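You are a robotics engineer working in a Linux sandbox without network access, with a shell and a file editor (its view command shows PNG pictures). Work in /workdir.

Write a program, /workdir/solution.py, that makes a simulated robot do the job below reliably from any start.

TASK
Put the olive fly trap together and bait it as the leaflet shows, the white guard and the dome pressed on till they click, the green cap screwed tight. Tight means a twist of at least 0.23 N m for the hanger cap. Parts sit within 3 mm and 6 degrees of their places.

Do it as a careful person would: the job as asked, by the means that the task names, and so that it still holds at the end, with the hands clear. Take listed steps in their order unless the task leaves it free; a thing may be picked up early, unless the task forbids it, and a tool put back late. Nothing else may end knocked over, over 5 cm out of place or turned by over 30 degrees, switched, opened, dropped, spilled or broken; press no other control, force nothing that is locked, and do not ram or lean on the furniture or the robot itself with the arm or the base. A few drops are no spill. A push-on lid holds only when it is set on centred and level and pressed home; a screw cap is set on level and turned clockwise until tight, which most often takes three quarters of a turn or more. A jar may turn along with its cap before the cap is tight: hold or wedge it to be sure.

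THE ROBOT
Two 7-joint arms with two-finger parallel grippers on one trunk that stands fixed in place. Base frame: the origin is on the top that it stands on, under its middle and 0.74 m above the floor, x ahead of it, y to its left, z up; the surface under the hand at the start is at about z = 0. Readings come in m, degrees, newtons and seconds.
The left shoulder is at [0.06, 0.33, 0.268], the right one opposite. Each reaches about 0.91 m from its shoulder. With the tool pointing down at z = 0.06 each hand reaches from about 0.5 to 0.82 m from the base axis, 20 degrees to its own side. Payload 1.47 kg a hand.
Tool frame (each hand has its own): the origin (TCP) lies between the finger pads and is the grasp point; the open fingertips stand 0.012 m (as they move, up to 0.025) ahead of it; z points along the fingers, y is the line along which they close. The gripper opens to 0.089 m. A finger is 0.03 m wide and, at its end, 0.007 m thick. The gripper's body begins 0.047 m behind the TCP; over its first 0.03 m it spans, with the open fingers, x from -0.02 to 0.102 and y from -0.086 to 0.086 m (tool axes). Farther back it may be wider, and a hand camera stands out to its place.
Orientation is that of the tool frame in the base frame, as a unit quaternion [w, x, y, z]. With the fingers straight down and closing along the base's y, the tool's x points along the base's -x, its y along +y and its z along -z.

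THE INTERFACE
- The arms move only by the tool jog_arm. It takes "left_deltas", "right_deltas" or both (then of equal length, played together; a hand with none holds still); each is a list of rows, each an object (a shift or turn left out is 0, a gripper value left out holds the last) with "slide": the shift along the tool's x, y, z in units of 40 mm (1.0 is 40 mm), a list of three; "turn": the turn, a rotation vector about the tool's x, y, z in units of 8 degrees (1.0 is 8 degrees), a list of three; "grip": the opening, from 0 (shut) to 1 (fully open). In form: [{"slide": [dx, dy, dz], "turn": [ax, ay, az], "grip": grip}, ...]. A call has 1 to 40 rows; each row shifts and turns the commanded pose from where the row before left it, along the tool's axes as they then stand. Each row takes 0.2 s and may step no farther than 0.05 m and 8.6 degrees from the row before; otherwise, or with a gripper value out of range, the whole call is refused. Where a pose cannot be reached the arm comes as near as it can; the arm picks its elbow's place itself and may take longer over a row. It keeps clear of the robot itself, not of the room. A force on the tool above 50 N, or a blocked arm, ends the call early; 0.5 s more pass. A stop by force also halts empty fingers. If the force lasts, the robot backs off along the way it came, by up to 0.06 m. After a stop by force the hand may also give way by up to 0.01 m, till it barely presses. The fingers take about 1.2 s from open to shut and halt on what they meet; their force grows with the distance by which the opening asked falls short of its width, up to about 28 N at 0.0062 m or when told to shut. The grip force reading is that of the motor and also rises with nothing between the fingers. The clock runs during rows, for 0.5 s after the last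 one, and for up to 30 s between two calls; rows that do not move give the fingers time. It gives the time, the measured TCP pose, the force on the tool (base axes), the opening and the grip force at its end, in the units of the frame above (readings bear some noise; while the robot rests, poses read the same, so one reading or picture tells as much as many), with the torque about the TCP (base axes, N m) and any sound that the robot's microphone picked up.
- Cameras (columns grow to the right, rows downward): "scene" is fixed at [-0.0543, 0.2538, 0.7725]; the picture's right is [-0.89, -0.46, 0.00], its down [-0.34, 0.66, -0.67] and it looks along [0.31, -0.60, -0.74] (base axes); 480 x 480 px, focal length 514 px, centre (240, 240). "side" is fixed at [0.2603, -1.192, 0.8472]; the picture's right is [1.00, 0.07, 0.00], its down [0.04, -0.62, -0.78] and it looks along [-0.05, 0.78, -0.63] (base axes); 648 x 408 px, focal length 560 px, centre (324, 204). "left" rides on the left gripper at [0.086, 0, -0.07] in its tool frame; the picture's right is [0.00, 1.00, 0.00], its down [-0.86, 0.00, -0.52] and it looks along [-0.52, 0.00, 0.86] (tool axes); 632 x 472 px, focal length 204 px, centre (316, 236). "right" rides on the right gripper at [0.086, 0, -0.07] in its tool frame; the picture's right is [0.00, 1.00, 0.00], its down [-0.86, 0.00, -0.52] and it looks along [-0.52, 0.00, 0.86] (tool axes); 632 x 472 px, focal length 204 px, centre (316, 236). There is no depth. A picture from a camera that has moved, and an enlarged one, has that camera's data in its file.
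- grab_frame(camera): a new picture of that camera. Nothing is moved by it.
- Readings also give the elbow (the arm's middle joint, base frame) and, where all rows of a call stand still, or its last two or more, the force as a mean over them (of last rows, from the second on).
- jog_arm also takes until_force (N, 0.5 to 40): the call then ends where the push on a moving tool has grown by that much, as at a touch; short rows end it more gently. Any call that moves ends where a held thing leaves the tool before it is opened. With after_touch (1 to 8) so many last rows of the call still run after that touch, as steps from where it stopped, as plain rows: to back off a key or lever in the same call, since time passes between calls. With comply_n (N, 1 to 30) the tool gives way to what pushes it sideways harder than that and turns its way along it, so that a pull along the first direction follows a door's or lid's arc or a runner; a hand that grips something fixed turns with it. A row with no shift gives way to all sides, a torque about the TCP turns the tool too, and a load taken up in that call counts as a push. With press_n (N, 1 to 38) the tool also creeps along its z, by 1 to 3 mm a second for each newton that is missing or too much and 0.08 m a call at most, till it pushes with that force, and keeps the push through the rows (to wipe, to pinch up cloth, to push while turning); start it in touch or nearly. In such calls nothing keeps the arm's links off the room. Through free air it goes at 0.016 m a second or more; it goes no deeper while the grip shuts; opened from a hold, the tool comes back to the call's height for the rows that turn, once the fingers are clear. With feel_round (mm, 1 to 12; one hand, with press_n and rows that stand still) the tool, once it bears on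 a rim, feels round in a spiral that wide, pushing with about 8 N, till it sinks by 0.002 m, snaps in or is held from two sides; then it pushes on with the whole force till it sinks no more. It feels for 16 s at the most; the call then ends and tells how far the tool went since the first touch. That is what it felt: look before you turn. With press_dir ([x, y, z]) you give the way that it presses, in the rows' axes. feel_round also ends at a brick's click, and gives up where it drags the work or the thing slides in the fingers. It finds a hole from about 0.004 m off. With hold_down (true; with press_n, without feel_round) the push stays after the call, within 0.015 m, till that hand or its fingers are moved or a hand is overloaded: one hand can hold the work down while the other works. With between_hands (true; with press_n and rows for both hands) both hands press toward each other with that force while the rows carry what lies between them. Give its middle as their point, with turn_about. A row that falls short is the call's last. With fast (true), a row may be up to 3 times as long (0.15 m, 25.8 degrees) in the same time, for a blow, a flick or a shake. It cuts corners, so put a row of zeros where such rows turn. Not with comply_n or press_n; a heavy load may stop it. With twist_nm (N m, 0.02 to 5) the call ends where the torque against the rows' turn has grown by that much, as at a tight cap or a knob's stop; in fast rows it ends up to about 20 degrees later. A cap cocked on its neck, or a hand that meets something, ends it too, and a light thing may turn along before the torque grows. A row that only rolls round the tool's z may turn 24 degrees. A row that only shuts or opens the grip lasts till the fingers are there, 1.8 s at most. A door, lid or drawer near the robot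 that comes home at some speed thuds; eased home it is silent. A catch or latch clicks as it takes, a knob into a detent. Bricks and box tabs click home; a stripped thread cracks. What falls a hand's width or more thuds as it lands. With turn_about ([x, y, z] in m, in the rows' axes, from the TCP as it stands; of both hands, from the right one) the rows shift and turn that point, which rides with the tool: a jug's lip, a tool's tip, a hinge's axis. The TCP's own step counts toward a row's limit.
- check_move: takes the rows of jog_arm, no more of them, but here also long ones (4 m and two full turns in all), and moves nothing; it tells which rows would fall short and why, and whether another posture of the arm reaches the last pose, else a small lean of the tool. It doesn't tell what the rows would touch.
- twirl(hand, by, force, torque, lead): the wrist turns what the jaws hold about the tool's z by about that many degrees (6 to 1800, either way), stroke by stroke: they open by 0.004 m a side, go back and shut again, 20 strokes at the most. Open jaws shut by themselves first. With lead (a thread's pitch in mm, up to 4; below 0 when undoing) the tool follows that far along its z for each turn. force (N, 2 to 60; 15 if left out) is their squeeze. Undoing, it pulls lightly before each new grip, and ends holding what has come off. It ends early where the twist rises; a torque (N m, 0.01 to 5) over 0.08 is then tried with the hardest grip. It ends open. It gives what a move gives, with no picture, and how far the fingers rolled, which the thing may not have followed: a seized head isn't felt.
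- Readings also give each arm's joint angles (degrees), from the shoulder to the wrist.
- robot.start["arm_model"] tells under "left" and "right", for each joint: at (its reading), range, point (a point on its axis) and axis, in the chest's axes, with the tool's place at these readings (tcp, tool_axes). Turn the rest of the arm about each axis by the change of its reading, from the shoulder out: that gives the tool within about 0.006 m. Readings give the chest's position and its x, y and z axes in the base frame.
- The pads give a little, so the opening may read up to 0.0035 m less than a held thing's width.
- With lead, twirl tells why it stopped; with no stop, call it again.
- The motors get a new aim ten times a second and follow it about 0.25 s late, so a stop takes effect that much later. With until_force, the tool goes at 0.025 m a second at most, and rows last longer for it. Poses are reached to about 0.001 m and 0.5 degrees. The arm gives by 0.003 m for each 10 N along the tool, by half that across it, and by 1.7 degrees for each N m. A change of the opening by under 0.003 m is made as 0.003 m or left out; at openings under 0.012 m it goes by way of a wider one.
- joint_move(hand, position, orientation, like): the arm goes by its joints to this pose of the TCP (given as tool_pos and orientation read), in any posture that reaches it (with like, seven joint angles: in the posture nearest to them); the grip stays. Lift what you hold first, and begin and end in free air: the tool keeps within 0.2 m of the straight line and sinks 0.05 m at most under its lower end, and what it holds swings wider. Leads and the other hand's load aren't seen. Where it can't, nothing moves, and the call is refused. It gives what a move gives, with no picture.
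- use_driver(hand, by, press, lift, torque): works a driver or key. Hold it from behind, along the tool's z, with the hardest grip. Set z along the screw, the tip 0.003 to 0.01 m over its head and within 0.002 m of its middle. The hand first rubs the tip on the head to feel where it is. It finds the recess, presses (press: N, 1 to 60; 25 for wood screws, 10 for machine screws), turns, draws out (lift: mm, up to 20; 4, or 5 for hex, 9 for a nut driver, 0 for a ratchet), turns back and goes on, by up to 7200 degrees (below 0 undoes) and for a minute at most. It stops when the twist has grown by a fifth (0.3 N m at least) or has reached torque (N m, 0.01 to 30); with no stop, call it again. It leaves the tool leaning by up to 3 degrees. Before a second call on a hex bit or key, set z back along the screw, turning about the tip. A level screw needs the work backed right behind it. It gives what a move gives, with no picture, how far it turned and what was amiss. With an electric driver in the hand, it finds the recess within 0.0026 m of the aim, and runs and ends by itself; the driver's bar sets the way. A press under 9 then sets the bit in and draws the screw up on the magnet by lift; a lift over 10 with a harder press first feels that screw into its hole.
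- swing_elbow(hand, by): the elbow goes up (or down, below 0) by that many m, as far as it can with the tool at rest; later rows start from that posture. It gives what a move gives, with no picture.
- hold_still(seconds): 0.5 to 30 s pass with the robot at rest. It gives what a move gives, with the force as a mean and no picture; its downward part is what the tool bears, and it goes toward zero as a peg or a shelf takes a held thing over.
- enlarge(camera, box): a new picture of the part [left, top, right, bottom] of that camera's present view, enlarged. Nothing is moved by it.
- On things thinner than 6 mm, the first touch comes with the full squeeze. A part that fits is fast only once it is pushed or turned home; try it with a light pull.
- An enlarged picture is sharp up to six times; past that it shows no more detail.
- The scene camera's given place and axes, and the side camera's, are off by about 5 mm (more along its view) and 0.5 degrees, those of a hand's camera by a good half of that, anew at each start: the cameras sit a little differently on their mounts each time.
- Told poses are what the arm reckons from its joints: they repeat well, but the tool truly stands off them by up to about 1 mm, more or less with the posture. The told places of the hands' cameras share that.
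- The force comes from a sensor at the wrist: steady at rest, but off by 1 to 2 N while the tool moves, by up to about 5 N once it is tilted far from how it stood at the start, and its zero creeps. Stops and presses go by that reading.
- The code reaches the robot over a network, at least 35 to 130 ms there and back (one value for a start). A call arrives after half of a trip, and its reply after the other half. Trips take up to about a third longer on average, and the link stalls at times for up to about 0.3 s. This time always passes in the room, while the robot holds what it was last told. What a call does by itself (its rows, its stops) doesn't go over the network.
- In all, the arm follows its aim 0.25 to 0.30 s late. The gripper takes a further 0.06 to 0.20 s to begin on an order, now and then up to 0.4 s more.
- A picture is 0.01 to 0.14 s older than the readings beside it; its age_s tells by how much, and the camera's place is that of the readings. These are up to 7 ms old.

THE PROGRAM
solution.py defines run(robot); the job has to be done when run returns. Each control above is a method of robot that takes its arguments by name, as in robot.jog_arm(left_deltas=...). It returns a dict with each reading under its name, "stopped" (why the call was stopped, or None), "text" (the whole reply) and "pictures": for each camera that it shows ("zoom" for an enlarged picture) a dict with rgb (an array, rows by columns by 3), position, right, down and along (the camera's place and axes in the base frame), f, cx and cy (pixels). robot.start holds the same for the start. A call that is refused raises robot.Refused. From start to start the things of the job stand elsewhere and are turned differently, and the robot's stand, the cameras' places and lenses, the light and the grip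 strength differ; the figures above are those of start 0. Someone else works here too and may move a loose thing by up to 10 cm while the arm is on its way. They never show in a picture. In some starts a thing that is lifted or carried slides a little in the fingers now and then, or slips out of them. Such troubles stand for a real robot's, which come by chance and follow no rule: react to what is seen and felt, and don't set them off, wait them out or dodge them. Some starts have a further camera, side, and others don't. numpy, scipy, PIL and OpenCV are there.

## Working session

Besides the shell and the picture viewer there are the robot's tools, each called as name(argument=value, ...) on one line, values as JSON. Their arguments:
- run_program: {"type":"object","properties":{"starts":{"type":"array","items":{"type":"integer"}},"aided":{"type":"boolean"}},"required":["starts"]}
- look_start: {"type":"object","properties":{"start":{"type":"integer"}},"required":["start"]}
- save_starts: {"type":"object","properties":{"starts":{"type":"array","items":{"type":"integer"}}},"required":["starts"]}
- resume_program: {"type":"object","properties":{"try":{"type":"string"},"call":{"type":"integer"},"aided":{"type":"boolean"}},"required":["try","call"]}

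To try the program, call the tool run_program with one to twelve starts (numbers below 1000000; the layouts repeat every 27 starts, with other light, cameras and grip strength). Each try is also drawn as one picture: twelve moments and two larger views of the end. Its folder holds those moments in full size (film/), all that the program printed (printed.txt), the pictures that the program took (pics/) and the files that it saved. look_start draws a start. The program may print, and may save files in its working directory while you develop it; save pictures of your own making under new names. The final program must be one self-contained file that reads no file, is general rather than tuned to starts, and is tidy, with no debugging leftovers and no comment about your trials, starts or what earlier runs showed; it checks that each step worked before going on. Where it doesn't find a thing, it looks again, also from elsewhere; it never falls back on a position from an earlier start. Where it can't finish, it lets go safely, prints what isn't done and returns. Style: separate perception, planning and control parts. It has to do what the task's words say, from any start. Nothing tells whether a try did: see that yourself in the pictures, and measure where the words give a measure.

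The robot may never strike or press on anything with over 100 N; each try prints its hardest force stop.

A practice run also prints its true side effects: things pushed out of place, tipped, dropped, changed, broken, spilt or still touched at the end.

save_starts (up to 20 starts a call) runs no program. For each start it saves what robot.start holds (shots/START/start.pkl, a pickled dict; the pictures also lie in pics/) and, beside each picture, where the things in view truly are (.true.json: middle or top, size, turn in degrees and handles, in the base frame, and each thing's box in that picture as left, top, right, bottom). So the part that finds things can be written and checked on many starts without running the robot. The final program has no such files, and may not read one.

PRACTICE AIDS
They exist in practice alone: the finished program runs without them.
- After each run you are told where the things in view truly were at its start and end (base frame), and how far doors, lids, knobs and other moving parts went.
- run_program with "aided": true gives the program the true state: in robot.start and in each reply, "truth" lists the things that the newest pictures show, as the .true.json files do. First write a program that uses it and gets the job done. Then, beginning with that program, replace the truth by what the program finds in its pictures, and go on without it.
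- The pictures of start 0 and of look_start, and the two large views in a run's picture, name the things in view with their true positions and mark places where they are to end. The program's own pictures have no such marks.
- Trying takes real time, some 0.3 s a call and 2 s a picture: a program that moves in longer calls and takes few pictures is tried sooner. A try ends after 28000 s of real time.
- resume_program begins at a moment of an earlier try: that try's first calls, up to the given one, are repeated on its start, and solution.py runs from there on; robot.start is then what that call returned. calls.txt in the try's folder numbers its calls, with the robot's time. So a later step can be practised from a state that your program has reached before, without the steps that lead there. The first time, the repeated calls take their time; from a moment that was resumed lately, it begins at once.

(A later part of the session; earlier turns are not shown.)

run_program(starts=[0,3,4,5,7,8,9,10,11,12,13,29], aided=true)

```text
start 0: the program ran to its end; ended at 447 s after 372 calls; force stops 1, the hardest at 50 N; side effects: none; picture: runs/023_start0/film.png
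truly, at the start (base frame, m): fly trap base middle [0.275, -0.156, 0.021], turned -170.0 degrees; bait tablet middle [0.2, -0.392, 0.01], turned 172.0 degrees; bait tablet middle [0.157, -0.182, 0.01], turned -30.0 degrees; lure cage middle [0.411, -0.123, 0.024], turned -59.0 degrees; scent lure middle [0.354, -0.051, 0.026], turned 86.0 degrees; bee guard middle [0.274, -0.001, 0.007], turned -111.0 degrees; trap dome middle [0.332, -0.349, 0.054], turned 179.0 degrees; hanger cap middle [0.251, -0.485, 0.025], turned 7.0 degrees; fly trap leaflet middle [0.577, -0.208, 0.133], turned -88.0 degrees; right harvest box middle [0.59, -0.64, 0.038], turned -88.0 degrees
truly, at the end (base frame, m): fly trap base middle [0.293, -0.153, 0.021], turned 149.0 degrees; bait tablet middle [0.258, -0.133, 0.014], turned -111.0 degrees; bait tablet middle [0.328, -0.173, 0.014], turned -2.0 degrees; lure cage middle [0.293, -0.153, 0.128], turned -87.0 degrees; scent lure middle [0.294, -0.154, 0.134], turned 33.0 degrees; bee guard middle [0.293, -0.153, 0.04], turned -123.0 degrees; trap dome middle [0.293, -0.153, 0.084], turned -177.0 degrees; hanger cap middle [0.293, -0.153, 0.159], turned -170.0 degrees
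rip_cap       p[288.7, -153.0, 163.0] y-240 l -0 w60.8 F[0.2, 0.3, 0.5] Tz0.00 q3 32 q7 80  
   415.3 r regrip_cap<screw_tight       p[287.1, -153.9, 164.4] y-241 l  0 w61.2 F[0.7, 0.5, 0.6] Tz-0.01 q3 31 q7 80  
   417.7 r roll<regrip_cap<screw_tight  p[286.7, -153.9, 164.6] y -61 l -0 w60.8 F[0.1, 0.5, 0.4] Tz0.00 q3 -4 q7 -79  
   418.5 r feel_down<regrip_cap<screw_tight p[289.2, -153.1, 163.8] y -61 l -0 w60.8 F[0.2, 0.7, 0.4] Tz-0.01 q3 -4 q7 -79  
   420.4 r shut<regrip_cap<screw_tight  p[289.2, -152.7, 164.1] y -61 l -0 w50.4 F[-0.7, -0.1, 2.6] Tz0.00 q3 -4 q7 -79  
   423.8 r roll<screw_tight             p[291.4, -152.5, 163.1] y-202 l -0 w50.4 F[0.0, -0.2, 1.0] Tz-0.02 q3 24 q7 47 stopped in row 10 (right hand): the torque grew by the amount asked; the commanded pose is 
   425.0 r open<let_go<regrip_cap       p[291.4, -152.4, 163.0] y-202 l -0 w60.8 F[-0.1, 0.4, 0.2] Tz-0.01 q3 24 q7 47  
   425.8 r regrip_cap<screw_tight       p[291.7, -152.3, 169.2] y-202 l  0 w60.8 F[0.2, 0.4, 0.3] Tz-0.01 q3 23 q7 47  
   427.8 r roll<regrip_cap<screw_tight  p[291.3, -152.2, 168.7] y -56 l  0 w60.8 F[0.0, 0.6, 0.2] Tz-0.01 q3 -6 q7 -84  
   429.6 r feel_down<regrip_cap<screw_tight p[292.3, -152.7, 145.9] y -56 l -0 w60.8 F[0.2, 0.3, 0.3] Tz-0.01 q3 -6 q7 -84  
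   431.5 r shut<regrip_cap<screw_tight  p[292.3, -152.7, 146.1] y -56 l -0 w50.0 F[0.0, 0.4, 0.4] Tz0.01 q3 -6 q7 -84  
   433.7 r bear<screw_tight             p[295.3, -150.3, 145.6] y -56 l -0 w50.0 F[-6.7, -3.8, 30.5] Tz-0.05 q3 -6 q7 -84  
   435.3 r bear<screw_tight             p[296.2, -149.6, 143.7] y -60 l -0 w50.0 F[-4.1, -3.2, 29.7] Tz0.19 q3 -5 q7 -80  
   436.9 r bear<screw_tight             p[296.9, -148.8, 143.4] y -65 l -0 w50.0 F[-1.4, -2.0, 29.7] Tz0.36 q3 -4 q7 -76  
   438.5 r bear<screw_tight             p[298.1, -148.6, 143.5] y -70 l -0 w50.0 F[-0.6, -1.8, 31.6] Tz0.36 q3 -3 q7 -71  
The cap took a twist of 0.36 N m.
   440.0 r open<let_go                  p[298.0, -148.6, 143.8] y -70 l -0 w61.6 F[0.5, 0.3, 1.1] Tz-0.01 q3 -3 q7 -71  
   442.4 r check                        p[292.1, -152.6, 229.6] y -70 l -0 w61.6 F[0.4, 0.5, 0.3] Tz-0.01 q3 -2 q7 -71  
   sits hanger cap 0.0 0.0
   443.6 r lift_to<leap<reach           p[292.1, -152.9, 250.3] y -70 l -0 w61.9 F[-0.2, 0.3, 0.5] Tz-0.01 q3 -2 q7 -71  
   446.5 r leap<reach<rest              p[155.3, -593.1, 350.9] y-250 l -0 w61.9 F[0.3, 0.3, 0.3] Tz-0.01 q3 -2 q7 1  
The trap is put together and baited.
real 543 cpu 13 pictures 82

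start 3: the program ran to its end; ended at 302 s after 237 calls; force stops 0; side effects: none; picture: runs/023_start3/film.png
truly, at the start (base frame, m): fly trap base middle [0.284, 0.044, 0.021], turned -174.0 degrees; bait tablet middle [0.392, -0.047, 0.01], turned -161.0 degrees; bait tablet middle [0.159, -0.112, 0.01], turned 118.0 degrees; lure cage middle [0.156, 0.096, 0.024], turned -170.0 degrees; scent lure middle [0.213, -0.052, 0.026], turned -45.0 degrees; bee guard middle [0.252, 0.174, 0.007], turned -153.0 degrees; trap dome middle [0.221, -0.323, 0.054], turned -17.0 degrees; hanger cap middle [0.084, -0.078, 0.025], turned -73.0 degrees; fly trap leaflet middle [0.556, 0.014, 0.133], turned -90.0 degrees; right harvest box middle [0.59, -0.44, 0.038], turned -88.0 degrees
truly, at the end (base frame, m): fly trap base middle [0.286, 0.045, 0.021], turned -175.0 degrees; bait tablet middle [0.246, 0.041, 0.014], turned -52.0 degrees; bait tablet middle [0.326, 0.048, 0.014], turned -100.0 degrees; lure cage middle [0.286, 0.046, 0.128], turned 174.0 degrees; scent lure middle [0.286, 0.045, 0.134], turned -11.0 degrees; bee guard middle [0.286, 0.045, 0.04], turned 147.0 degrees; trap dome middle [0.286, 0.045, 0.084], turned 103.0 degrees; hanger cap middle [0.084, -0.078, 0.025], turned -73.0 degrees
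] Tz0.01 q3 3 q7 -52  
   247.2 l open<pick                    p[213.0, -51.9, 199.8] y  60 l  0 w34.4 F[0.3, 0.3, -0.3] Tz0.01 q3 3 q7 -52  
   248.0 l pick                         p[213.0, -51.9, 199.8] y  60 l  0 w34.4 F[0.3, 0.3, -0.4] Tz0.00 q3 3 q7 -52  
   249.7 l pick                         p[212.8, -51.6, 94.1] y  60 l  0 w34.4 F[0.3, 0.2, 0.1] Tz0.01 q3 4 q7 -51  
   250.6 l pick                         p[212.8, -51.9, 89.2] y  60 l  0 w34.4 F[0.4, 0.5, -0.1] Tz0.00 q3 4 q7 -51  
   252.8 l feel_down<pick               p[213.3, -51.7, 58.5] y  60 l  0 w34.4 F[0.4, 0.3, -0.3] Tz0.00 q3 4 q7 -51  
   254.3 l shut<pick                    p[213.3, -51.8, 58.4] y  60 l  0 w16.4 F[0.2, 0.2, -0.2] Tz0.00 q3 4 q7 -51  
   257.6 l reach<line_up<insert         p[286.0, 45.6, 221.4] y  90 l  0 w16.4 F[0.0, 0.1, -0.1] Tz0.01 q3 -4 q7 -37  
   in hand scent lure [ 0.4  0.  -0. ] tilt 0 expected 0.3
   258.6 l line_up<insert               p[285.7, 45.2, 221.2] y  90 l  0 w16.4 F[0.0, 0.3, 0.0] Tz0.01 q3 -4 q7 -37  
   259.6 l feel_down<insert             p[286.0, 45.3, 215.6] y  90 l  0 w16.4 F[0.5, 0.1, -0.2] Tz0.01 q3 -4 q7 -37  
   260.8 l feel_down<insert             p[285.9, 45.1, 211.2] y  90 l  0 w16.4 F[0.1, 0.2, -0.4] Tz0.00 q3 -4 q7 -37  
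   264.8 l feel_down<insert             p[285.8, 45.5, 179.3] y  90 l  0 w16.4 F[0.3, 0.4, 0.0] Tz0.00 q3 -4 q7 -37  
   266.0 l open<let_go                  p[285.7, 45.5, 179.3] y  90 l  0 w27.9 F[0.3, 0.3, 0.1] Tz0.00 q3 -4 q7 -37  
   267.4 l check                        p[285.5, 46.0, 216.1] y  90 l  0 w27.9 F[0.2, 0.4, -0.1] Tz0.00 q3 -3 q7 -37  
   sits scent lure 0.0 0.0
hanger cap: no hand can take it where it is
hanger cap: no hand can take it where it is
hanger cap: no hand can take it where it is
hanger cap: no hand can take it where it is
hanger cap: no hand can take it where it is
hanger cap: no hand can take it where it is
hanger cap: no hand can take it where it is
hanger cap: no hand can take it where it is
hanger cap: no hand can take it where it is
hanger cap: no hand can take it where it is
hanger cap: no hand can take it where it is
hanger cap: no hand can take it where it is
Stopped: hanger cap did not work out. Not done: hanger cap.
   298.8 l lift_to<leap<reach           p[284.8, 46.1, 249.8] y  90 l  0 w27.9 F[0.1, 0.2, 0.1] Tz0.00 q3 -3 q7 -37  
   302.0 l leap<reach<rest              p[155.4, 593.2, 349.8] y-110 l -0 w27.9 F[0.1, 0.2, -0.2] Tz0.00 q3 -2 q7 1  
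real 378 cpu 52 pictures 59

start 4: the program ran to its end; ended at 441 s after 364 calls; force stops 1, the hardest at 70 N; side effects: none; picture: runs/023_start4/film.png
truly, at the start (base frame, m): fly trap base middle [0.226, -0.081, 0.021], turned 178.0 degrees; bait tablet middle [0.388, -0.102, 0.01], turned 7.0 degrees; bait tablet middle [0.205, 0.099, 0.01], turned -21.0 degrees; lure cage middle [0.149, -0.272, 0.024], turned 3.0 degrees; scent lure middle [0.116, -0.001, 0.026], turned 35.0 degrees; bee guard middle [0.319, 0.046, 0.007], turned 92.0 degrees; trap dome middle [0.317, -0.281, 0.054], turned -80.0 degrees; hanger cap middle [0.367, -0.486, 0.025], turned -163.0 degrees; fly trap leaflet middle [0.556, -0.213, 0.133], turned -83.0 degrees; left harvest box middle [0.59, 0.24, 0.038], turned -92.0 degrees
truly, at the end (base frame, m): fly trap base middle [0.234, -0.075, 0.021], turned 112.0 degrees; bait tablet middle [0.218, -0.038, 0.014], turned 42.0 degrees; bait tablet middle [0.25, -0.113, 0.014], turned -104.0 degrees; lure cage middle [0.233, -0.075, 0.128], turned -7.0 degrees; scent lure middle [0.232, -0.075, 0.134], turned -31.0 degrees; bee guard middle [0.234, -0.075, 0.04], turned 56.0 degrees; trap dome middle [0.234, -0.075, 0.084], turned -106.0 degrees; hanger cap middle [0.234, -0.075, 0.159], turned 81.0 degrees; filter head middle [0.32, 0.803, 0.015], turned 0.0 degrees
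Tz0.05 q3 42 q7 81  
   408.6 r open<let_go<regrip_cap       p[232.8, -77.6, 163.1] y-229 l  0 w60.7 F[0.4, 0.2, 0.1] Tz0.01 q3 42 q7 81  
   409.3 r regrip_cap<screw_tight       p[231.7, -79.7, 164.0] y-229 l  0 w60.7 F[0.4, 0.4, 0.2] Tz0.01 q3 42 q7 81  
   411.7 r roll<regrip_cap<screw_tight  p[232.0, -79.5, 164.5] y -48 l -0 w60.7 F[0.5, 0.1, 0.1] Tz0.01 q3 7 q7 -80  
   412.5 r feel_down<regrip_cap<screw_tight p[232.1, -78.1, 163.5] y -48 l -0 w60.7 F[0.4, 0.2, 0.3] Tz0.01 q3 7 q7 -80  
   414.4 r shut<regrip_cap<screw_tight  p[232.7, -77.7, 163.8] y -48 l  0 w50.2 F[0.6, -0.3, 0.3] Tz0.01 q3 7 q7 -79  
   418.1 r roll<screw_tight             p[233.5, -75.9, 162.7] y-227 l  0 w50.2 F[0.2, -0.6, 0.8] Tz0.00 q3 40 q7 81 stopped in row 12 (right hand): the torque grew by the amount asked; the commanded pose is 
   419.3 r open<let_go<regrip_cap       p[233.5, -75.9, 162.6] y-227 l  0 w60.7 F[0.6, 0.0, 0.1] Tz0.01 q3 40 q7 81  
   420.1 r regrip_cap<screw_tight       p[233.1, -76.4, 168.5] y-227 l  0 w60.7 F[0.4, 0.2, 0.1] Tz0.00 q3 39 q7 81  
   422.5 r roll<regrip_cap<screw_tight  p[233.0, -75.9, 168.0] y -45 l -0 w60.7 F[0.5, 0.0, 0.2] Tz0.00 q3 5 q7 -81  
   424.2 r feel_down<regrip_cap<screw_tight p[233.5, -76.8, 145.1] y -46 l  0 w60.7 F[0.5, 0.3, 0.2] Tz0.00 q3 5 q7 -81  
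   425.9 r shut<regrip_cap<screw_tight  p[234.3, -76.6, 146.3] y -46 l -0 w50.2 F[0.7, 0.4, 0.5] Tz0.01 q3 5 q7 -81  
   428.1 r bear<screw_tight             p[236.2, -73.4, 145.6] y -46 l -0 w50.2 F[-2.4, -6.4, 29.1] Tz0.00 q3 5 q7 -81  
   429.7 r bear<screw_tight             p[236.2, -72.0, 144.5] y -50 l -0 w50.2 F[-3.1, -3.2, 29.2] Tz0.21 q3 6 q7 -77  
   431.3 r bear<screw_tight             p[237.1, -71.7, 143.6] y -55 l -0 w50.2 F[-2.4, -3.8, 31.0] Tz0.35 q3 7 q7 -72  
   432.9 r bear<screw_tight             p[237.7, -71.0, 143.1] y -60 l -0 w50.2 F[0.1, -1.8, 29.4] Tz0.40 q3 8 q7 -68  
The cap took a twist of 0.38 N m.
   434.6 r open<let_go                  p[237.9, -71.2, 143.4] y -60 l -0 w62.0 F[0.4, 0.1, 1.0] Tz0.01 q3 8 q7 -68  
   437.0 r check                        p[234.6, -75.5, 229.7] y -61 l -0 w62.0 F[0.5, 0.2, 0.0] Tz0.00 q3 7 q7 -68  
   sits hanger cap 0.0 0.0
   438.1 r lift_to<leap<reach           p[234.6, -75.6, 249.8] y -61 l -0 w62.0 F[0.5, 0.3, 0.0] Tz0.01 q3 6 q7 -68  
   441.2 r leap<reach<rest              p[155.4, -593.2, 350.0] y-250 l -0 w62.0 F[0.5, 0.1, 0.0] Tz0.01 q3 -1 q7 1  
The trap is put together and baited.
real 549 cpu 11 pictures 77

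start 5: the program ran to its end; ended at 406 s after 341 calls; force stops 0; side effects: none; picture: runs/023_start5/film.png
truly, at the start (base frame, m): fly trap base middle [0.189, 0.013, 0.021], turned 173.0 degrees; bait tablet middle [0.179, 0.145, 0.01], turned 30.0 degrees; bait tablet middle [0.419, 0.224, 0.01], turned -7.0 degrees; lure cage middle [0.229, 0.317, 0.024], turned 8.0 degrees; scent lure middle [0.308, 0.187, 0.026], turned -68.0 degrees; bee guard middle [0.381, 0.064, 0.007], turned 107.0 degrees; trap dome middle [0.295, -0.208, 0.054], turned 154.0 degrees; hanger cap middle [0.258, -0.379, 0.025], turned -148.0 degrees; fly trap leaflet middle [0.598, -0.001, 0.133], turned -94.0 degrees; left harvest box middle [0.59, 0.44, 0.038], turned -92.0 degrees
truly, at the end (base frame, m): fly trap base middle [0.197, -0.004, 0.021], turned 124.0 degrees; bait tablet middle [0.174, 0.029, 0.014], turned -25.0 degrees; bait tablet middle [0.221, -0.037, 0.014], turned -92.0 degrees; lure cage middle [0.197, -0.004, 0.128], turned -109.0 degrees; scent lure middle [0.197, -0.004, 0.134], turned -72.0 degrees; bee guard middle [0.197, -0.004, 0.04], turned 29.0 degrees; trap dome middle [0.197, -0.004, 0.084], turned 136.0 degrees; hanger cap middle [0.197, -0.004, 0.159], turned -162.0 degrees
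.3 F[0.0, -0.3, 0.0] Tz0.01 q3 9 q7 -90  
   374.5 l regrip_cap<screw_tight       p[194.5, 2.1, 163.5] y  24 l  0 w61.3 F[0.0, -0.2, 0.0] Tz0.01 q3 9 q7 -91  
   376.9 l roll<regrip_cap<screw_tight  p[193.8, 2.2, 163.1] y-145 l -0 w61.3 F[0.1, -0.1, -0.1] Tz0.01 q3 38 q7 90  
   377.8 l feel_down<regrip_cap<screw_tight p[195.2, 0.0, 164.2] y-145 l -0 w61.3 F[0.0, -0.3, 0.1] Tz0.01 q3 38 q7 90  
   379.7 l shut<regrip_cap<screw_tight  p[195.4, -0.3, 164.2] y-145 l -0 w50.0 F[0.1, 0.0, 0.4] Tz0.01 q3 38 q7 90  
   382.2 l roll<screw_tight             p[196.5, -2.6, 163.7] y-237 l -0 w50.0 F[0.4, 0.1, 0.6] Tz0.03 q3 24 q7 4 stopped in row 8 (left hand): the torque grew by the amount asked; the commanded pose is n 
   383.2 l open<let_go<regrip_cap       p[196.4, -2.6, 163.6] y-237 l -0 w61.3 F[0.1, -0.1, 0.3] Tz0.01 q3 24 q7 4  
   384.1 l regrip_cap<screw_tight       p[196.5, -2.3, 169.8] y-237 l  0 w61.3 F[0.2, 0.0, 0.0] Tz0.01 q3 24 q7 4  
   385.7 l roll<regrip_cap<screw_tight  p[196.6, -2.3, 169.1] y-140 l  0 w61.3 F[0.2, -0.3, 0.0] Tz0.01 q3 39 q7 93  
   387.7 l feel_down<regrip_cap<screw_tight p[196.7, -3.4, 145.7] y-141 l -0 w61.3 F[0.3, 0.2, 0.0] Tz0.01 q3 41 q7 95  
   389.2 l shut<regrip_cap<screw_tight  p[196.8, -3.2, 145.8] y-141 l -0 w50.0 F[0.1, 0.2, 0.3] Tz0.02 q3 41 q7 95  
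   391.4 l bear<screw_tight             p[199.0, -6.9, 143.4] y-141 l -0 w50.0 F[-3.8, 6.8, 29.7] Tz0.02 q3 42 q7 95  
   393.0 l bear<screw_tight             p[199.1, -7.0, 143.4] y-145 l -0 w50.0 F[-4.5, 6.6, 30.0] Tz0.05 q3 41 q7 91  
   394.6 l bear<screw_tight             p[199.7, -7.6, 143.7] y-150 l -0 w50.0 F[-1.9, 5.8, 30.6] Tz0.23 q3 40 q7 86  
   396.3 l bear<screw_tight             p[200.1, -9.0, 143.6] y-155 l -0 w50.0 F[-1.1, 0.9, 30.2] Tz0.37 q3 40 q7 82  
   397.9 l bear<screw_tight             p[200.2, -9.8, 143.6] y-160 l -0 w50.0 F[-1.5, 0.7, 30.2] Tz0.37 q3 39 q7 77  
The cap took a twist of 0.35 N m.
   399.4 l open<let_go                  p[200.3, -9.6, 144.0] y-160 l -0 w62.1 F[0.2, 0.0, 1.4] Tz0.01 q3 39 q7 77  
   401.8 l check                        p[198.4, -3.4, 230.6] y-160 l -0 w62.1 F[0.1, 0.1, 0.0] Tz0.01 q3 34 q7 74  
   sits hanger cap 0.0 0.0
   403.0 l lift_to<leap<reach           p[197.6, -3.4, 250.5] y-160 l -0 w62.1 F[0.0, 0.1, 0.3] Tz0.01 q3 33 q7 74  
   406.1 l leap<reach<rest              p[155.0, 592.8, 350.1] y-110 l -0 w62.1 F[-0.1, 0.3, 0.0] Tz0.01 q3 -2 q7 1  
The trap is put together and baited.
real 520 cpu 11 pictures 74

start 7: the program ran to its end; ended at 420 s after 354 calls; force stops 0; side effects: none; picture: runs/023_start7/film.png
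truly, at the start (base frame, m): fly trap base middle [0.155, -0.14, 0.021], turned 43.0 degrees; bait tablet middle [0.4, -0.019, 0.01], turned -114.0 degrees; bait tablet middle [0.334, -0.188, 0.01], turned -118.0 degrees; lure cage middle [0.197, 0.031, 0.024], turned -167.0 degrees; scent lure middle [0.132, -0.008, 0.026], turned -114.0 degrees; bee guard middle [0.369, -0.311, 0.007], turned -92.0 degrees; trap dome middle [0.207, -0.447, 0.054], turned -112.0 degrees; hanger cap middle [0.377, -0.538, 0.025], turned -77.0 degrees; fly trap leaflet middle [0.569, -0.265, 0.133], turned -82.0 degrees; right harvest box middle [0.59, -0.69, 0.038], turned -88.0 degrees; left harvest box middle [0.59, 0.19, 0.038], turned -92.0 degrees
truly, at the end (base frame, m): fly trap base middle [0.264, -0.084, 0.021], turned -12.0 degrees; bait tablet middle [0.303, -0.092, 0.014], turned 176.0 degrees; bait tablet middle [0.224, -0.076, 0.014], turned 157.0 degrees; lure cage middle [0.263, -0.085, 0.128], turned -164.0 degrees; scent lure middle [0.262, -0.085, 0.134], turned -153.0 degrees; bee guard middle [0.264, -0.084, 0.04], turned 4.0 degrees; trap dome middle [0.264, -0.084, 0.084], turned -77.0 degrees; hanger cap middle [0.264, -0.084, 0.159], turned 139.0 degrees; filter head middle [0.32, 0.753, 0.015], turned 0.0 degrees; drain plate middle [0.15, 0.839, 0.006], turned 0.0 degrees
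7 84  
   387.0 r regrip_cap<screw_tight       p[260.8, -88.3, 165.0] y-232 l  0 w61.2 F[-0.2, 0.3, 0.0] Tz0.01 q3 36 q7 84  
   389.4 r roll<regrip_cap<screw_tight  p[261.1, -89.1, 164.0] y -48 l -0 w60.9 F[0.0, 0.6, -0.2] Tz0.02 q3 2 q7 -83  
   390.2 r feel_down<regrip_cap<screw_tight p[261.9, -86.9, 164.2] y -48 l -0 w61.2 F[0.0, 0.8, -0.3] Tz0.01 q3 2 q7 -83  
   392.2 r shut<regrip_cap<screw_tight  p[262.0, -86.8, 164.4] y -48 l -0 w50.0 F[-0.1, 0.8, 0.1] Tz0.01 q3 2 q7 -83  
   395.5 r roll<screw_tight             p[263.1, -84.4, 163.5] y-181 l -0 w50.0 F[-0.3, 0.9, 0.0] Tz-0.01 q3 26 q7 39 stopped in row 10 (right hand): the torque grew by the amount asked; the commanded pose is 
   396.5 r open<let_go<regrip_cap       p[263.1, -84.5, 163.4] y-181 l -0 w60.9 F[0.0, 0.5, -0.3] Tz0.01 q3 26 q7 39  
   397.3 r regrip_cap<screw_tight       p[263.6, -84.1, 169.2] y-181 l  0 w60.9 F[-0.4, 0.6, -0.5] Tz0.02 q3 26 q7 39  
   399.4 r roll<regrip_cap<screw_tight  p[263.5, -84.4, 168.9] y -42 l  0 w60.9 F[-0.1, 0.9, -0.3] Tz0.02 q3 2 q7 -88  
   401.2 r feel_down<regrip_cap<screw_tight p[263.0, -84.1, 144.9] y -42 l  0 w60.9 F[-0.2, 0.4, 0.1] Tz0.02 q3 2 q7 -88  
   403.1 r shut<regrip_cap<screw_tight  p[263.0, -84.0, 145.2] y -42 l -0 w50.0 F[-0.2, 0.3, 0.1] Tz0.02 q3 2 q7 -88  
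   405.3 r bear<screw_tight             p[266.1, -80.3, 144.6] y -42 l -0 w50.0 F[-4.1, -4.9, 30.0] Tz0.02 q3 2 q7 -88  
   406.9 r bear<screw_tight             p[267.0, -79.6, 144.4] y -47 l -0 w50.0 F[-2.5, -2.1, 29.3] Tz0.32 q3 2 q7 -84  
   408.6 r bear<screw_tight             p[267.9, -78.6, 144.1] y -51 l -0 w50.0 F[-1.6, -1.1, 30.0] Tz0.30 q3 3 q7 -80  
   410.2 r bear<screw_tight             p[268.8, -78.5, 144.2] y -56 l -0 w50.0 F[0.4, 1.0, 28.8] Tz0.42 q3 4 q7 -75  
   411.8 r bear<screw_tight             p[268.8, -78.2, 144.2] y -61 l -0 w50.0 F[0.5, -0.6, 30.8] Tz0.38 q3 5 q7 -71  
The cap took a twist of 0.38 N m.
   413.5 r open<let_go                  p[268.9, -78.0, 144.5] y -61 l -0 w61.9 F[-0.3, 0.6, 0.6] Tz0.01 q3 5 q7 -70  
   415.9 r check                        p[263.7, -83.3, 228.9] y -62 l -0 w61.9 F[0.0, 0.6, 0.1] Tz0.02 q3 4 q7 -70  
   sits hanger cap 0.0 0.0
   417.1 r lift_to<leap<reach           p[263.4, -83.5, 249.2] y -62 l -0 w61.9 F[0.0, 0.4, 0.0] Tz0.03 q3 4 q7 -70  
   420.1 r leap<reach<rest              p[154.7, -593.2, 350.2] y-250 l -0 w61.9 F[-0.1, 0.4, -0.2] Tz0.03 q3 -2 q7 1  
The trap is put together and baited.
real 517 cpu 9 pictures 77

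start 8: the program ran to its end; ended at 442 s after 353 calls; force stops 0; side effects: harvest box right was pushed out of place; picture: runs/023_start8/film.png
truly, at the start (base frame, m): fly trap base middle [0.262, -0.257, 0.021], turned -92.0 degrees; bait tablet middle [0.225, -0.142, 0.01], turned 160.0 degrees; bait tablet middle [0.208, -0.06, 0.01], turned 101.0 degrees; lure cage middle [0.388, -0.165, 0.024], turned 156.0 degrees; scent lure middle [0.458, -0.109, 0.026], turned -51.0 degrees; bee guard middle [0.114, -0.229, 0.007], turned -130.0 degrees; trap dome middle [0.241, -0.438, 0.054], turned 86.0 degrees; hanger cap middle [0.428, -0.436, 0.025], turned 132.0 degrees; fly trap leaflet middle [0.597, -0.274, 0.133], turned -90.0 degrees; left harvest box middle [0.59, 0.19, 0.038], turned -92.0 degrees; right harvest box middle [0.59, -0.69, 0.038], turned -88.0 degrees
truly, at the end (base frame, m): fly trap base middle [0.358, 0.001, 0.021], turned -134.0 degrees; bait tablet middle [0.329, -0.029, 0.014], turned 121.0 degrees; bait tablet middle [0.385, 0.03, 0.014], turned 87.0 degrees; lure cage middle [0.358, 0.0, 0.128], turned 126.0 degrees; scent lure middle [0.358, -0.002, 0.134], turned -134.0 degrees; bee guard middle [0.358, 0.001, 0.04], turned 83.0 degrees; trap dome middle [0.358, 0.001, 0.084], turned 104.0 degrees; hanger cap middle [0.358, 0.001, 0.159], turned 177.0 degrees; filter head middle [0.32, 0.753, 0.015], turned 0.0 degrees; drain plate middle [0.15, 0.839, 0.006], turned 0.0 degrees
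 r roll<regrip_cap<screw_tight  p[352.1, -3.3, 163.3] y -33 l -0 w61.1 F[0.0, -0.3, 0.0] Tz-0.01 q3 24 q7 -100  
   410.2 r feel_down<regrip_cap<screw_tight p[353.4, -3.5, 164.4] y -33 l -0 w61.1 F[-0.2, -0.2, -0.2] Tz-0.01 q3 24 q7 -100  
   412.1 r shut<regrip_cap<screw_tight  p[353.3, -3.5, 164.5] y -33 l -0 w49.9 F[0.2, 0.0, 0.0] Tz-0.02 q3 24 q7 -100  
   415.2 r roll<screw_tight             p[355.1, -1.2, 163.6] y-139 l -0 w49.9 F[-0.3, -1.0, 0.6] Tz-0.01 q3 25 q7 7 stopped in row 8 (right hand): the torque grew by the amount asked; the commanded pose is  
   416.6 r open<let_go<regrip_cap       p[355.1, -1.1, 163.6] y-139 l -0 w60.8 F[-0.2, -0.4, -0.2] Tz-0.01 q3 25 q7 7  
   417.4 r regrip_cap<screw_tight       p[355.9, -0.9, 169.5] y-139 l  0 w60.8 F[0.0, -0.4, -0.1] Tz-0.01 q3 25 q7 7  
   419.1 r roll<regrip_cap<screw_tight  p[356.3, -0.9, 169.3] y -32 l -0 w60.8 F[-0.2, -0.5, -0.1] Tz-0.01 q3 23 q7 -100  
   421.1 r feel_down<regrip_cap<screw_tight p[354.7, -1.4, 145.0] y -32 l -0 w60.8 F[0.1, 0.1, 0.1] Tz-0.01 q3 24 q7 -99  
   423.0 r shut<regrip_cap<screw_tight  p[354.4, -1.7, 145.3] y -32 l -0 w49.9 F[-0.5, -0.4, 0.3] Tz0.00 q3 24 q7 -99  
   425.4 r bear<screw_tight             p[357.9, 2.0, 144.7] y -32 l  0 w49.9 F[-5.7, -5.4, 30.2] Tz-0.02 q3 24 q7 -99  
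   427.0 r bear<screw_tight             p[358.3, 2.9, 144.3] y -37 l  0 w49.9 F[-3.7, -4.2, 30.5] Tz0.16 q3 24 q7 -94  
   428.6 r bear<screw_tight             p[358.9, 3.6, 143.6] y -42 l  0 w49.9 F[-3.4, -4.1, 30.6] Tz0.26 q3 23 q7 -89  
   430.2 r bear<screw_tight             p[359.5, 4.3, 143.6] y -47 l  0 w49.9 F[-2.3, -3.0, 31.3] Tz0.28 q3 23 q7 -84  
   431.8 r bear<screw_tight             p[360.1, 4.5, 143.5] y -51 l  0 w49.9 F[-0.1, -1.4, 30.2] Tz0.40 q3 23 q7 -79  
   433.4 r bear<screw_tight             p[360.6, 4.4, 143.5] y -57 l  0 w49.9 F[0.4, -1.4, 30.1] Tz0.36 q3 23 q7 -74  
The cap took a twist of 0.38 N m.
   435.2 r open<let_go                  p[360.4, 4.4, 143.7] y -57 l  0 w62.1 F[0.1, -0.5, 0.7] Tz-0.01 q3 23 q7 -74  
   437.7 r check                        p[356.2, -0.3, 227.9] y -57 l -0 w62.1 F[0.0, -0.3, -0.2] Tz-0.01 q3 22 q7 -77  
   sits hanger cap 0.0 0.0
   439.0 r lift_to<leap<reach           p[356.3, 0.1, 249.9] y -57 l -0 w62.1 F[-0.2, -0.3, 0.1] Tz-0.01 q3 22 q7 -77  
   441.6 r leap<reach<rest              p[155.1, -593.7, 350.2] y-250 l -0 w62.1 F[0.0, -0.5, 0.1] Tz-0.01 q3 -2 q7 1  
The trap is put together and baited.
real 553 cpu 12 pictures 76

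start 9: the program ran to its end; ended at 636 s after 702 calls; force stops 5, the hardest at 80 N; side effects: harvest box right was pushed out of place; trap bait0 is still touched; picture: runs/023_start9/film.png
truly, at the start (base frame, m): fly trap base middle [0.302, -0.26, 0.021], turned 179.0 degrees; bait tablet middle [0.129, -0.133, 0.01], turned -98.0 degrees; bait tablet middle [0.14, -0.22, 0.01], turned -49.0 degrees; lure cage middle [0.283, -0.096, 0.024], turned -121.0 degrees; scent lure middle [0.254, -0.169, 0.026], turned 94.0 degrees; bee guard middle [0.2, -0.079, 0.007], turned -66.0 degrees; trap dome middle [0.261, -0.426, 0.054], turned -4.0 degrees; hanger cap middle [0.202, -0.624, 0.025], turned 16.0 degrees; fly trap leaflet middle [0.524, -0.256, 0.133], turned -84.0 degrees; right harvest box middle [0.54, -0.69, 0.038], turned -88.0 degrees; left harvest box middle [0.54, 0.19, 0.038], turned -92.0 degrees
truly, at the end (base frame, m): fly trap base middle [0.396, -0.587, 0.031], turned 163.0 degrees; bait tablet middle [0.334, -0.572, 0.088], turned -164.0 degrees; bait tablet middle [0.14, -0.22, 0.01], turned -49.0 degrees; lure cage middle [0.283, -0.096, 0.024], turned -121.0 degrees; scent lure middle [0.254, -0.169, 0.026], turned 94.0 degrees; bee guard middle [0.2, -0.079, 0.007], turned -66.0 degrees; trap dome middle [0.261, -0.426, 0.054], turned -4.0 degrees; hanger cap middle [0.202, -0.624, 0.025], turned 16.0 degrees; right harvest box middle [0.461, -0.678, 0.038], turned -72.0 degrees; fly trap leaflet middle [0.524, -0.256, 0.133], turned -84.0 degrees; filter head middle [0.27, 0.753, 0.015], turned 0.0 degrees; drain plate middle [0.1, 0.839, 0.006], turned 0.0 degrees; feed plate middle [0.28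, 0.839, 0.006], turned 0.0 degrees
] Tz-0.01 q3 -28 q7 -12  
   620.6 r reach<line_up<insert         p[409.2, -563.7, 91.7] y-207 l -0 w20.4 F[0.4, -0.2, -0.1] Tz0.00 q3 -29 q7 -9  
   in hand tablet [ 0.3 -0.2 -1. ] tilt 0 expected 0.3
   621.7 r line_up<insert               p[410.7, -564.0, 91.8] y-207 l -0 w20.4 F[0.2, -0.3, 0.0] Tz0.00 q3 -29 q7 -9  
   624.6 r feel_down<insert             p[409.6, -564.3, 56.3] y-207 l -0 w20.4 F[0.3, -0.1, -0.1] Tz0.00 q3 -28 q7 -13 stopped in row 10 (right hand): the force on the tool changed by as much as was asked; the 
   625.5 r insert                       p[409.3, -564.1, 66.7] y-207 l -0 w20.4 F[0.5, -0.1, -0.3] Tz-0.01 q3 -28 q7 -12  
tablet: it does not go in
   626.3 r regain                       p[408.6, -563.4, 81.4] y-207 l -0 w20.4 F[0.4, -0.1, -0.2] Tz-0.01 q3 -29 q7 -10  
Stopped: tablet did not work out. Not done: tablet, tablet, bee guard, dome, lure cage, scent lure, hanger cap.
   629.2 r set_down<withdraw            p[339.7, -572.2, 99.8] y-184 l -1 w20.4 F[-1.8, 1.0, 5.2] Tz-0.05 q3 -32 q7 -30 stopped in row 7 (right hand): the force on the tool passed its limit at 72 N (the reading 
withdrawing: the arm stopped in row 7 (right hand): the force on the tool passed its limit at 72 N (the readings are from after the stop); the commanded pose is now the measured one
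   630.0 r regain<withdraw              p[339.8, -572.2, 115.5] y-184 l -1 w20.4 F[0.4, 0.0, -0.5] Tz-0.01 q3 -32 q7 -28  
   631.8 r set_down<withdraw            p[338.2, -571.3, 100.3] y-189 l -1 w20.4 F[0.1, -0.9, 1.3] Tz0.00 q3 -32 q7 -26 stopped in row 3 (right hand): the force on the tool passed its limit at 50 N (the reading 
withdrawing: the arm stopped in row 3 (right hand): the force on the tool passed its limit at 50 N (the readings are from after the stop); the commanded pose is now the measured one
   632.6 r regain<withdraw              p[337.7, -571.3, 115.7] y-189 l -1 w20.4 F[0.2, -0.1, -0.1] Tz-0.01 q3 -32 q7 -25  
   634.6 r set_down<withdraw            p[338.1, -572.9, 100.1] y-199 l -0 w20.4 F[-1.7, 1.7, 4.9] Tz-0.07 q3 -31 q7 -16 stopped in row 4 (right hand): the force on the tool passed its limit at 80 N (the reading 
withdrawing: the arm stopped in row 4 (right hand): the force on the tool passed its limit at 80 N (the readings are from after the stop); the commanded pose is now the measured one
   635.5 r regain<withdraw              p[337.5, -573.0, 114.4] y-199 l -1 w20.4 F[0.2, -0.1, -0.2] Tz0.00 q3 -31 q7 -15  
real 815 cpu 17 pictures 151

start 10: the program ran to its end; ended at 90 s after 81 calls; force stops 0; side effects: none; picture: runs/023_start10/film.png
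truly, at the start (base frame, m): fly trap base middle [0.18, 0.084, 0.021], turned 52.0 degrees; bait tablet middle [0.239, 0.355, 0.01], turned 111.0 degrees; bait tablet middle [0.24, 0.274, 0.01], turned 15.0 degrees; lure cage middle [0.382, 0.461, 0.024], turned 66.0 degrees; scent lure middle [0.32, 0.224, 0.026], turned -105.0 degrees; bee guard middle [0.322, 0.139, 0.007], turned 171.0 degrees; trap dome middle [0.365, -0.114, 0.054], turned -23.0 degrees; hanger cap middle [0.21, -0.294, 0.025], turned 39.0 degrees; fly trap leaflet middle [0.614, 0.111, 0.133], turned -89.0 degrees; left harvest box middle [0.59, 0.54, 0.038], turned -92.0 degrees
truly, at the end (base frame, m): fly trap base middle [0.18, 0.084, 0.021], turned 52.0 degrees; bait tablet middle [0.234, 0.134, 0.01], turned 137.0 degrees; bait tablet middle [0.24, 0.274, 0.01], turned 15.0 degrees; lure cage middle [0.382, 0.461, 0.024], turned 66.0 degrees; scent lure middle [0.32, 0.224, 0.026], turned -105.0 degrees; bee guard middle [0.322, 0.139, 0.007], turned 171.0 degrees; trap dome middle [0.365, -0.114, 0.054], turned -23.0 degrees; hanger cap middle [0.21, -0.294, 0.025], turned 39.0 degrees
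3, 0.0, 0.1] Tz0.00 q3 4 q7 63  
    60.0 l calibrate<choose_grasp<pick  p[179.8, 84.4, 112.0] y-224 l -0 w88.4 F[-0.3, 0.0, -0.2] Tz0.00 q3 -6 q7 24  
    62.6 l calibrate<choose_grasp<pick  p[179.5, 84.3, 112.3] y  76 l -0 w88.4 F[-0.4, 0.0, 0.1] Tz0.00 q3 -19 q7 -30  
    64.5 l lift_to<leap<choose_grasp    p[179.9, 84.4, 200.2] y  76 l -0 w88.4 F[-0.2, -0.1, -0.2] Tz-0.01 q3 -15 q7 -30  
    66.9 l leap<choose_grasp<pick       p[373.6, 342.9, 200.3] y-225 l  0 w88.4 F[-0.3, -0.3, -0.1] Tz0.00 q3 -1 q7 -47  
    68.7 l open<pick                    p[373.5, 342.4, 200.3] y-225 l  0 w39.2 F[-0.2, -0.2, 0.0] Tz0.00 q3 -1 q7 -47  
    69.4 l pick                         p[373.5, 342.4, 200.3] y-225 l  0 w39.2 F[-0.1, -0.1, 0.0] Tz0.00 q3 -1 q7 -47  
    71.3 l pick                         p[373.2, 343.8, 72.7] y-225 l  0 w39.2 F[-0.5, -0.1, 0.1] Tz-0.01 q3 -1 q7 -47  
    72.2 l pick                         p[373.4, 343.9, 67.7] y-225 l  0 w39.2 F[-0.3, 0.2, 0.0] Tz0.00 q3 -1 q7 -47  
    74.3 l feel_down<pick               p[373.2, 343.2, 37.5] y-225 l  0 w39.2 F[-0.1, -0.1, 0.1] Tz0.00 q3 -1 q7 -47  
    75.8 l shut<pick                    p[373.5, 343.5, 38.5] y-225 l  0 w20.4 F[-0.2, 0.0, 0.2] Tz0.00 q3 -1 q7 -47  
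    80.0 l reach<line_up<insert         p[202.2, 112.7, 92.9] y  52 l  0 w0.0 F[-0.1, 0.1, 0.2] Tz0.00 q3 16 q7 -79 stopped in row 17 (left hand): the held thing left the tool; the commanded pose is now the 
tablet: it slipped out of the fingers
    81.7 l back_off<regain              p[202.0, 112.4, 162.8] y  52 l  1 w0.0 F[-0.1, 0.1, 0.1] Tz0.00 q3 13 q7 -79  
    82.9 l lift_to<back_off<regain      p[201.6, 112.3, 200.5] y  52 l  0 w0.0 F[-0.1, 0.2, 0.2] Tz0.00 q3 12 q7 -79  
    85.8 l reach<find                   p[185.5, 137.5, 270.3] y-237 l -0 w0.0 F[-0.1, 0.3, -0.1] Tz-0.01 q3 21 q7 -21  
tablet: no hand can take it where it is
tablet: no hand can take it where it is
tablet: no hand can take it where it is
tablet: no hand can take it where it is
tablet: no hand can take it where it is
tablet: no hand can take it where it is
tablet: no hand can take it where it is
tablet: no hand can take it where it is
tablet: no hand can take it where it is
tablet: no hand can take it where it is
Stopped: tablet did not work out. Not done: tablet, tablet, bee guard, dome, lure cage, scent lure, hanger cap.
    89.5 l leap<reach<rest              p[156.0, 593.7, 350.0] y-110 l  0 w0.0 F[-0.3, -0.1, 0.1] Tz-0.01 q3 -2 q7 1  
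real 99 cpu 5 pictures 19

start 11: the program ran to its end; ended at 694 s after 512 calls; force stops 0; side effects: none; picture: runs/023_start11/film.png
truly, at the start (base frame, m): fly trap base middle [0.221, -0.221, 0.021], turned -32.0 degrees; bait tablet middle [0.198, 0.027, 0.01], turned 140.0 degrees; bait tablet middle [0.03, -0.089, 0.01], turned -89.0 degrees; lure cage middle [0.067, 0.1, 0.024], turned -48.0 degrees; scent lure middle [0.199, -0.095, 0.026], turned 85.0 degrees; bee guard middle [0.052, -0.179, 0.007], turned -113.0 degrees; trap dome middle [0.282, -0.414, 0.054], turned 104.0 degrees; hanger cap middle [0.018, -0.462, 0.025], turned -121.0 degrees; fly trap leaflet middle [0.554, -0.131, 0.133], turned -93.0 degrees; right harvest box middle [0.54, -0.59, 0.038], turned -88.0 degrees
truly, at the end (base frame, m): fly trap base middle [0.328, -0.177, 0.021], turned -99.0 degrees; bait tablet middle [0.323, -0.216, 0.014], turned 26.0 degrees; bait tablet middle [0.334, -0.137, 0.014], turned -74.0 degrees; lure cage middle [0.329, -0.177, 0.128], turned 166.0 degrees; scent lure middle [0.328, -0.176, 0.134], turned 7.0 degrees; bee guard middle [0.328, -0.177, 0.04], turned 104.0 degrees; trap dome middle [0.328, -0.177, 0.084], turned -51.0 degrees; hanger cap middle [0.328, -0.177, 0.159], turned 18.0 degrees; filter head middle [0.27, 0.853, 0.015], turned 0.0 degrees
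y-248 l  0 w60.8 F[-0.6, -0.5, 0.9] Tz0.00 q3 30 q7 82  
   659.9 r regrip_cap<screw_tight       p[327.3, -178.5, 168.6] y-248 l  0 w60.8 F[-1.1, -0.2, 0.7] Tz0.00 q3 30 q7 82  
   662.4 r roll<regrip_cap<screw_tight  p[327.1, -178.8, 168.1] y -65 l  0 w60.8 F[-1.0, -0.5, 0.9] Tz0.01 q3 -5 q7 -83  
   664.2 r feel_down<regrip_cap<screw_tight p[326.9, -179.2, 145.8] y -66 l  0 w60.8 F[-1.0, -0.3, 0.8] Tz0.02 q3 -5 q7 -82  
   666.0 r shut<regrip_cap<screw_tight  p[326.8, -179.2, 146.1] y -66 l  0 w50.2 F[-1.2, -0.6, 0.9] Tz0.02 q3 -5 q7 -82  
   668.2 r bear<screw_tight             p[330.1, -176.9, 145.1] y -66 l -0 w50.2 F[-7.7, -4.5, 30.4] Tz0.05 q3 -5 q7 -83  
   669.9 r bear<screw_tight             p[331.1, -176.4, 143.3] y -70 l  0 w50.2 F[-6.2, -2.4, 29.3] Tz0.15 q3 -4 q7 -78  
   671.5 r bear<screw_tight             p[332.7, -176.0, 143.5] y -75 l -0 w50.2 F[-3.0, -1.2, 31.7] Tz0.32 q3 -3 q7 -74  
   673.1 r bear<screw_tight             p[333.1, -176.4, 143.4] y -80 l -0 w50.2 F[0.5, -2.8, 29.1] Tz0.33 q3 -2 q7 -70  
   674.7 r bear<screw_tight             p[332.8, -176.0, 143.4] y -85 l -0 w50.2 F[-1.9, -1.4, 28.8] Tz0.40 q3 -2 q7 -65  
   676.4 r bear<screw_tight             p[333.4, -175.9, 143.3] y -90 l -0 w50.2 F[0.3, -2.4, 29.0] Tz0.34 q3 -1 q7 -60  
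   678.0 r bear<screw_tight             p[333.5, -175.5, 143.2] y -95 l -0 w50.2 F[0.6, -1.5, 29.8] Tz0.33 q3 0 q7 -55  
   679.7 r bear<screw_tight             p[333.3, -175.6, 143.2] y-100 l -0 w50.2 F[-2.0, -1.4, 29.3] Tz0.40 q3 1 q7 -51  
   681.3 r bear<screw_tight             p[333.3, -175.5, 143.2] y-105 l -0 w50.2 F[-1.4, -0.4, 30.4] Tz0.28 q3 2 q7 -46  
   683.1 r bear<screw_tight             p[333.2, -175.4, 143.2] y-110 l -0 w50.2 F[-0.4, 0.5, 29.8] Tz0.33 q3 3 q7 -42  
   684.7 r bear<screw_tight             p[333.4, -175.6, 143.2] y-115 l -1 w50.2 F[-0.4, 0.7, 28.3] Tz0.32 q3 4 q7 -37  
The cap took a twist of 0.28 N m.
   686.5 r open<let_go                  p[333.4, -175.7, 143.5] y-115 l -0 w61.9 F[-1.0, 0.0, 1.9] Tz0.00 q3 4 q7 -37  
   689.1 r check                        p[327.7, -178.5, 229.2] y-115 l -0 w61.9 F[-1.3, -0.6, 0.7] Tz0.01 q3 3 q7 -37  
   sits hanger cap 0.0 0.0
   690.5 r lift_to<leap<reach           p[327.3, -178.7, 250.1] y-115 l -0 w61.9 F[-1.0, -0.5, 0.6] Tz0.00 q3 3 q7 -37  
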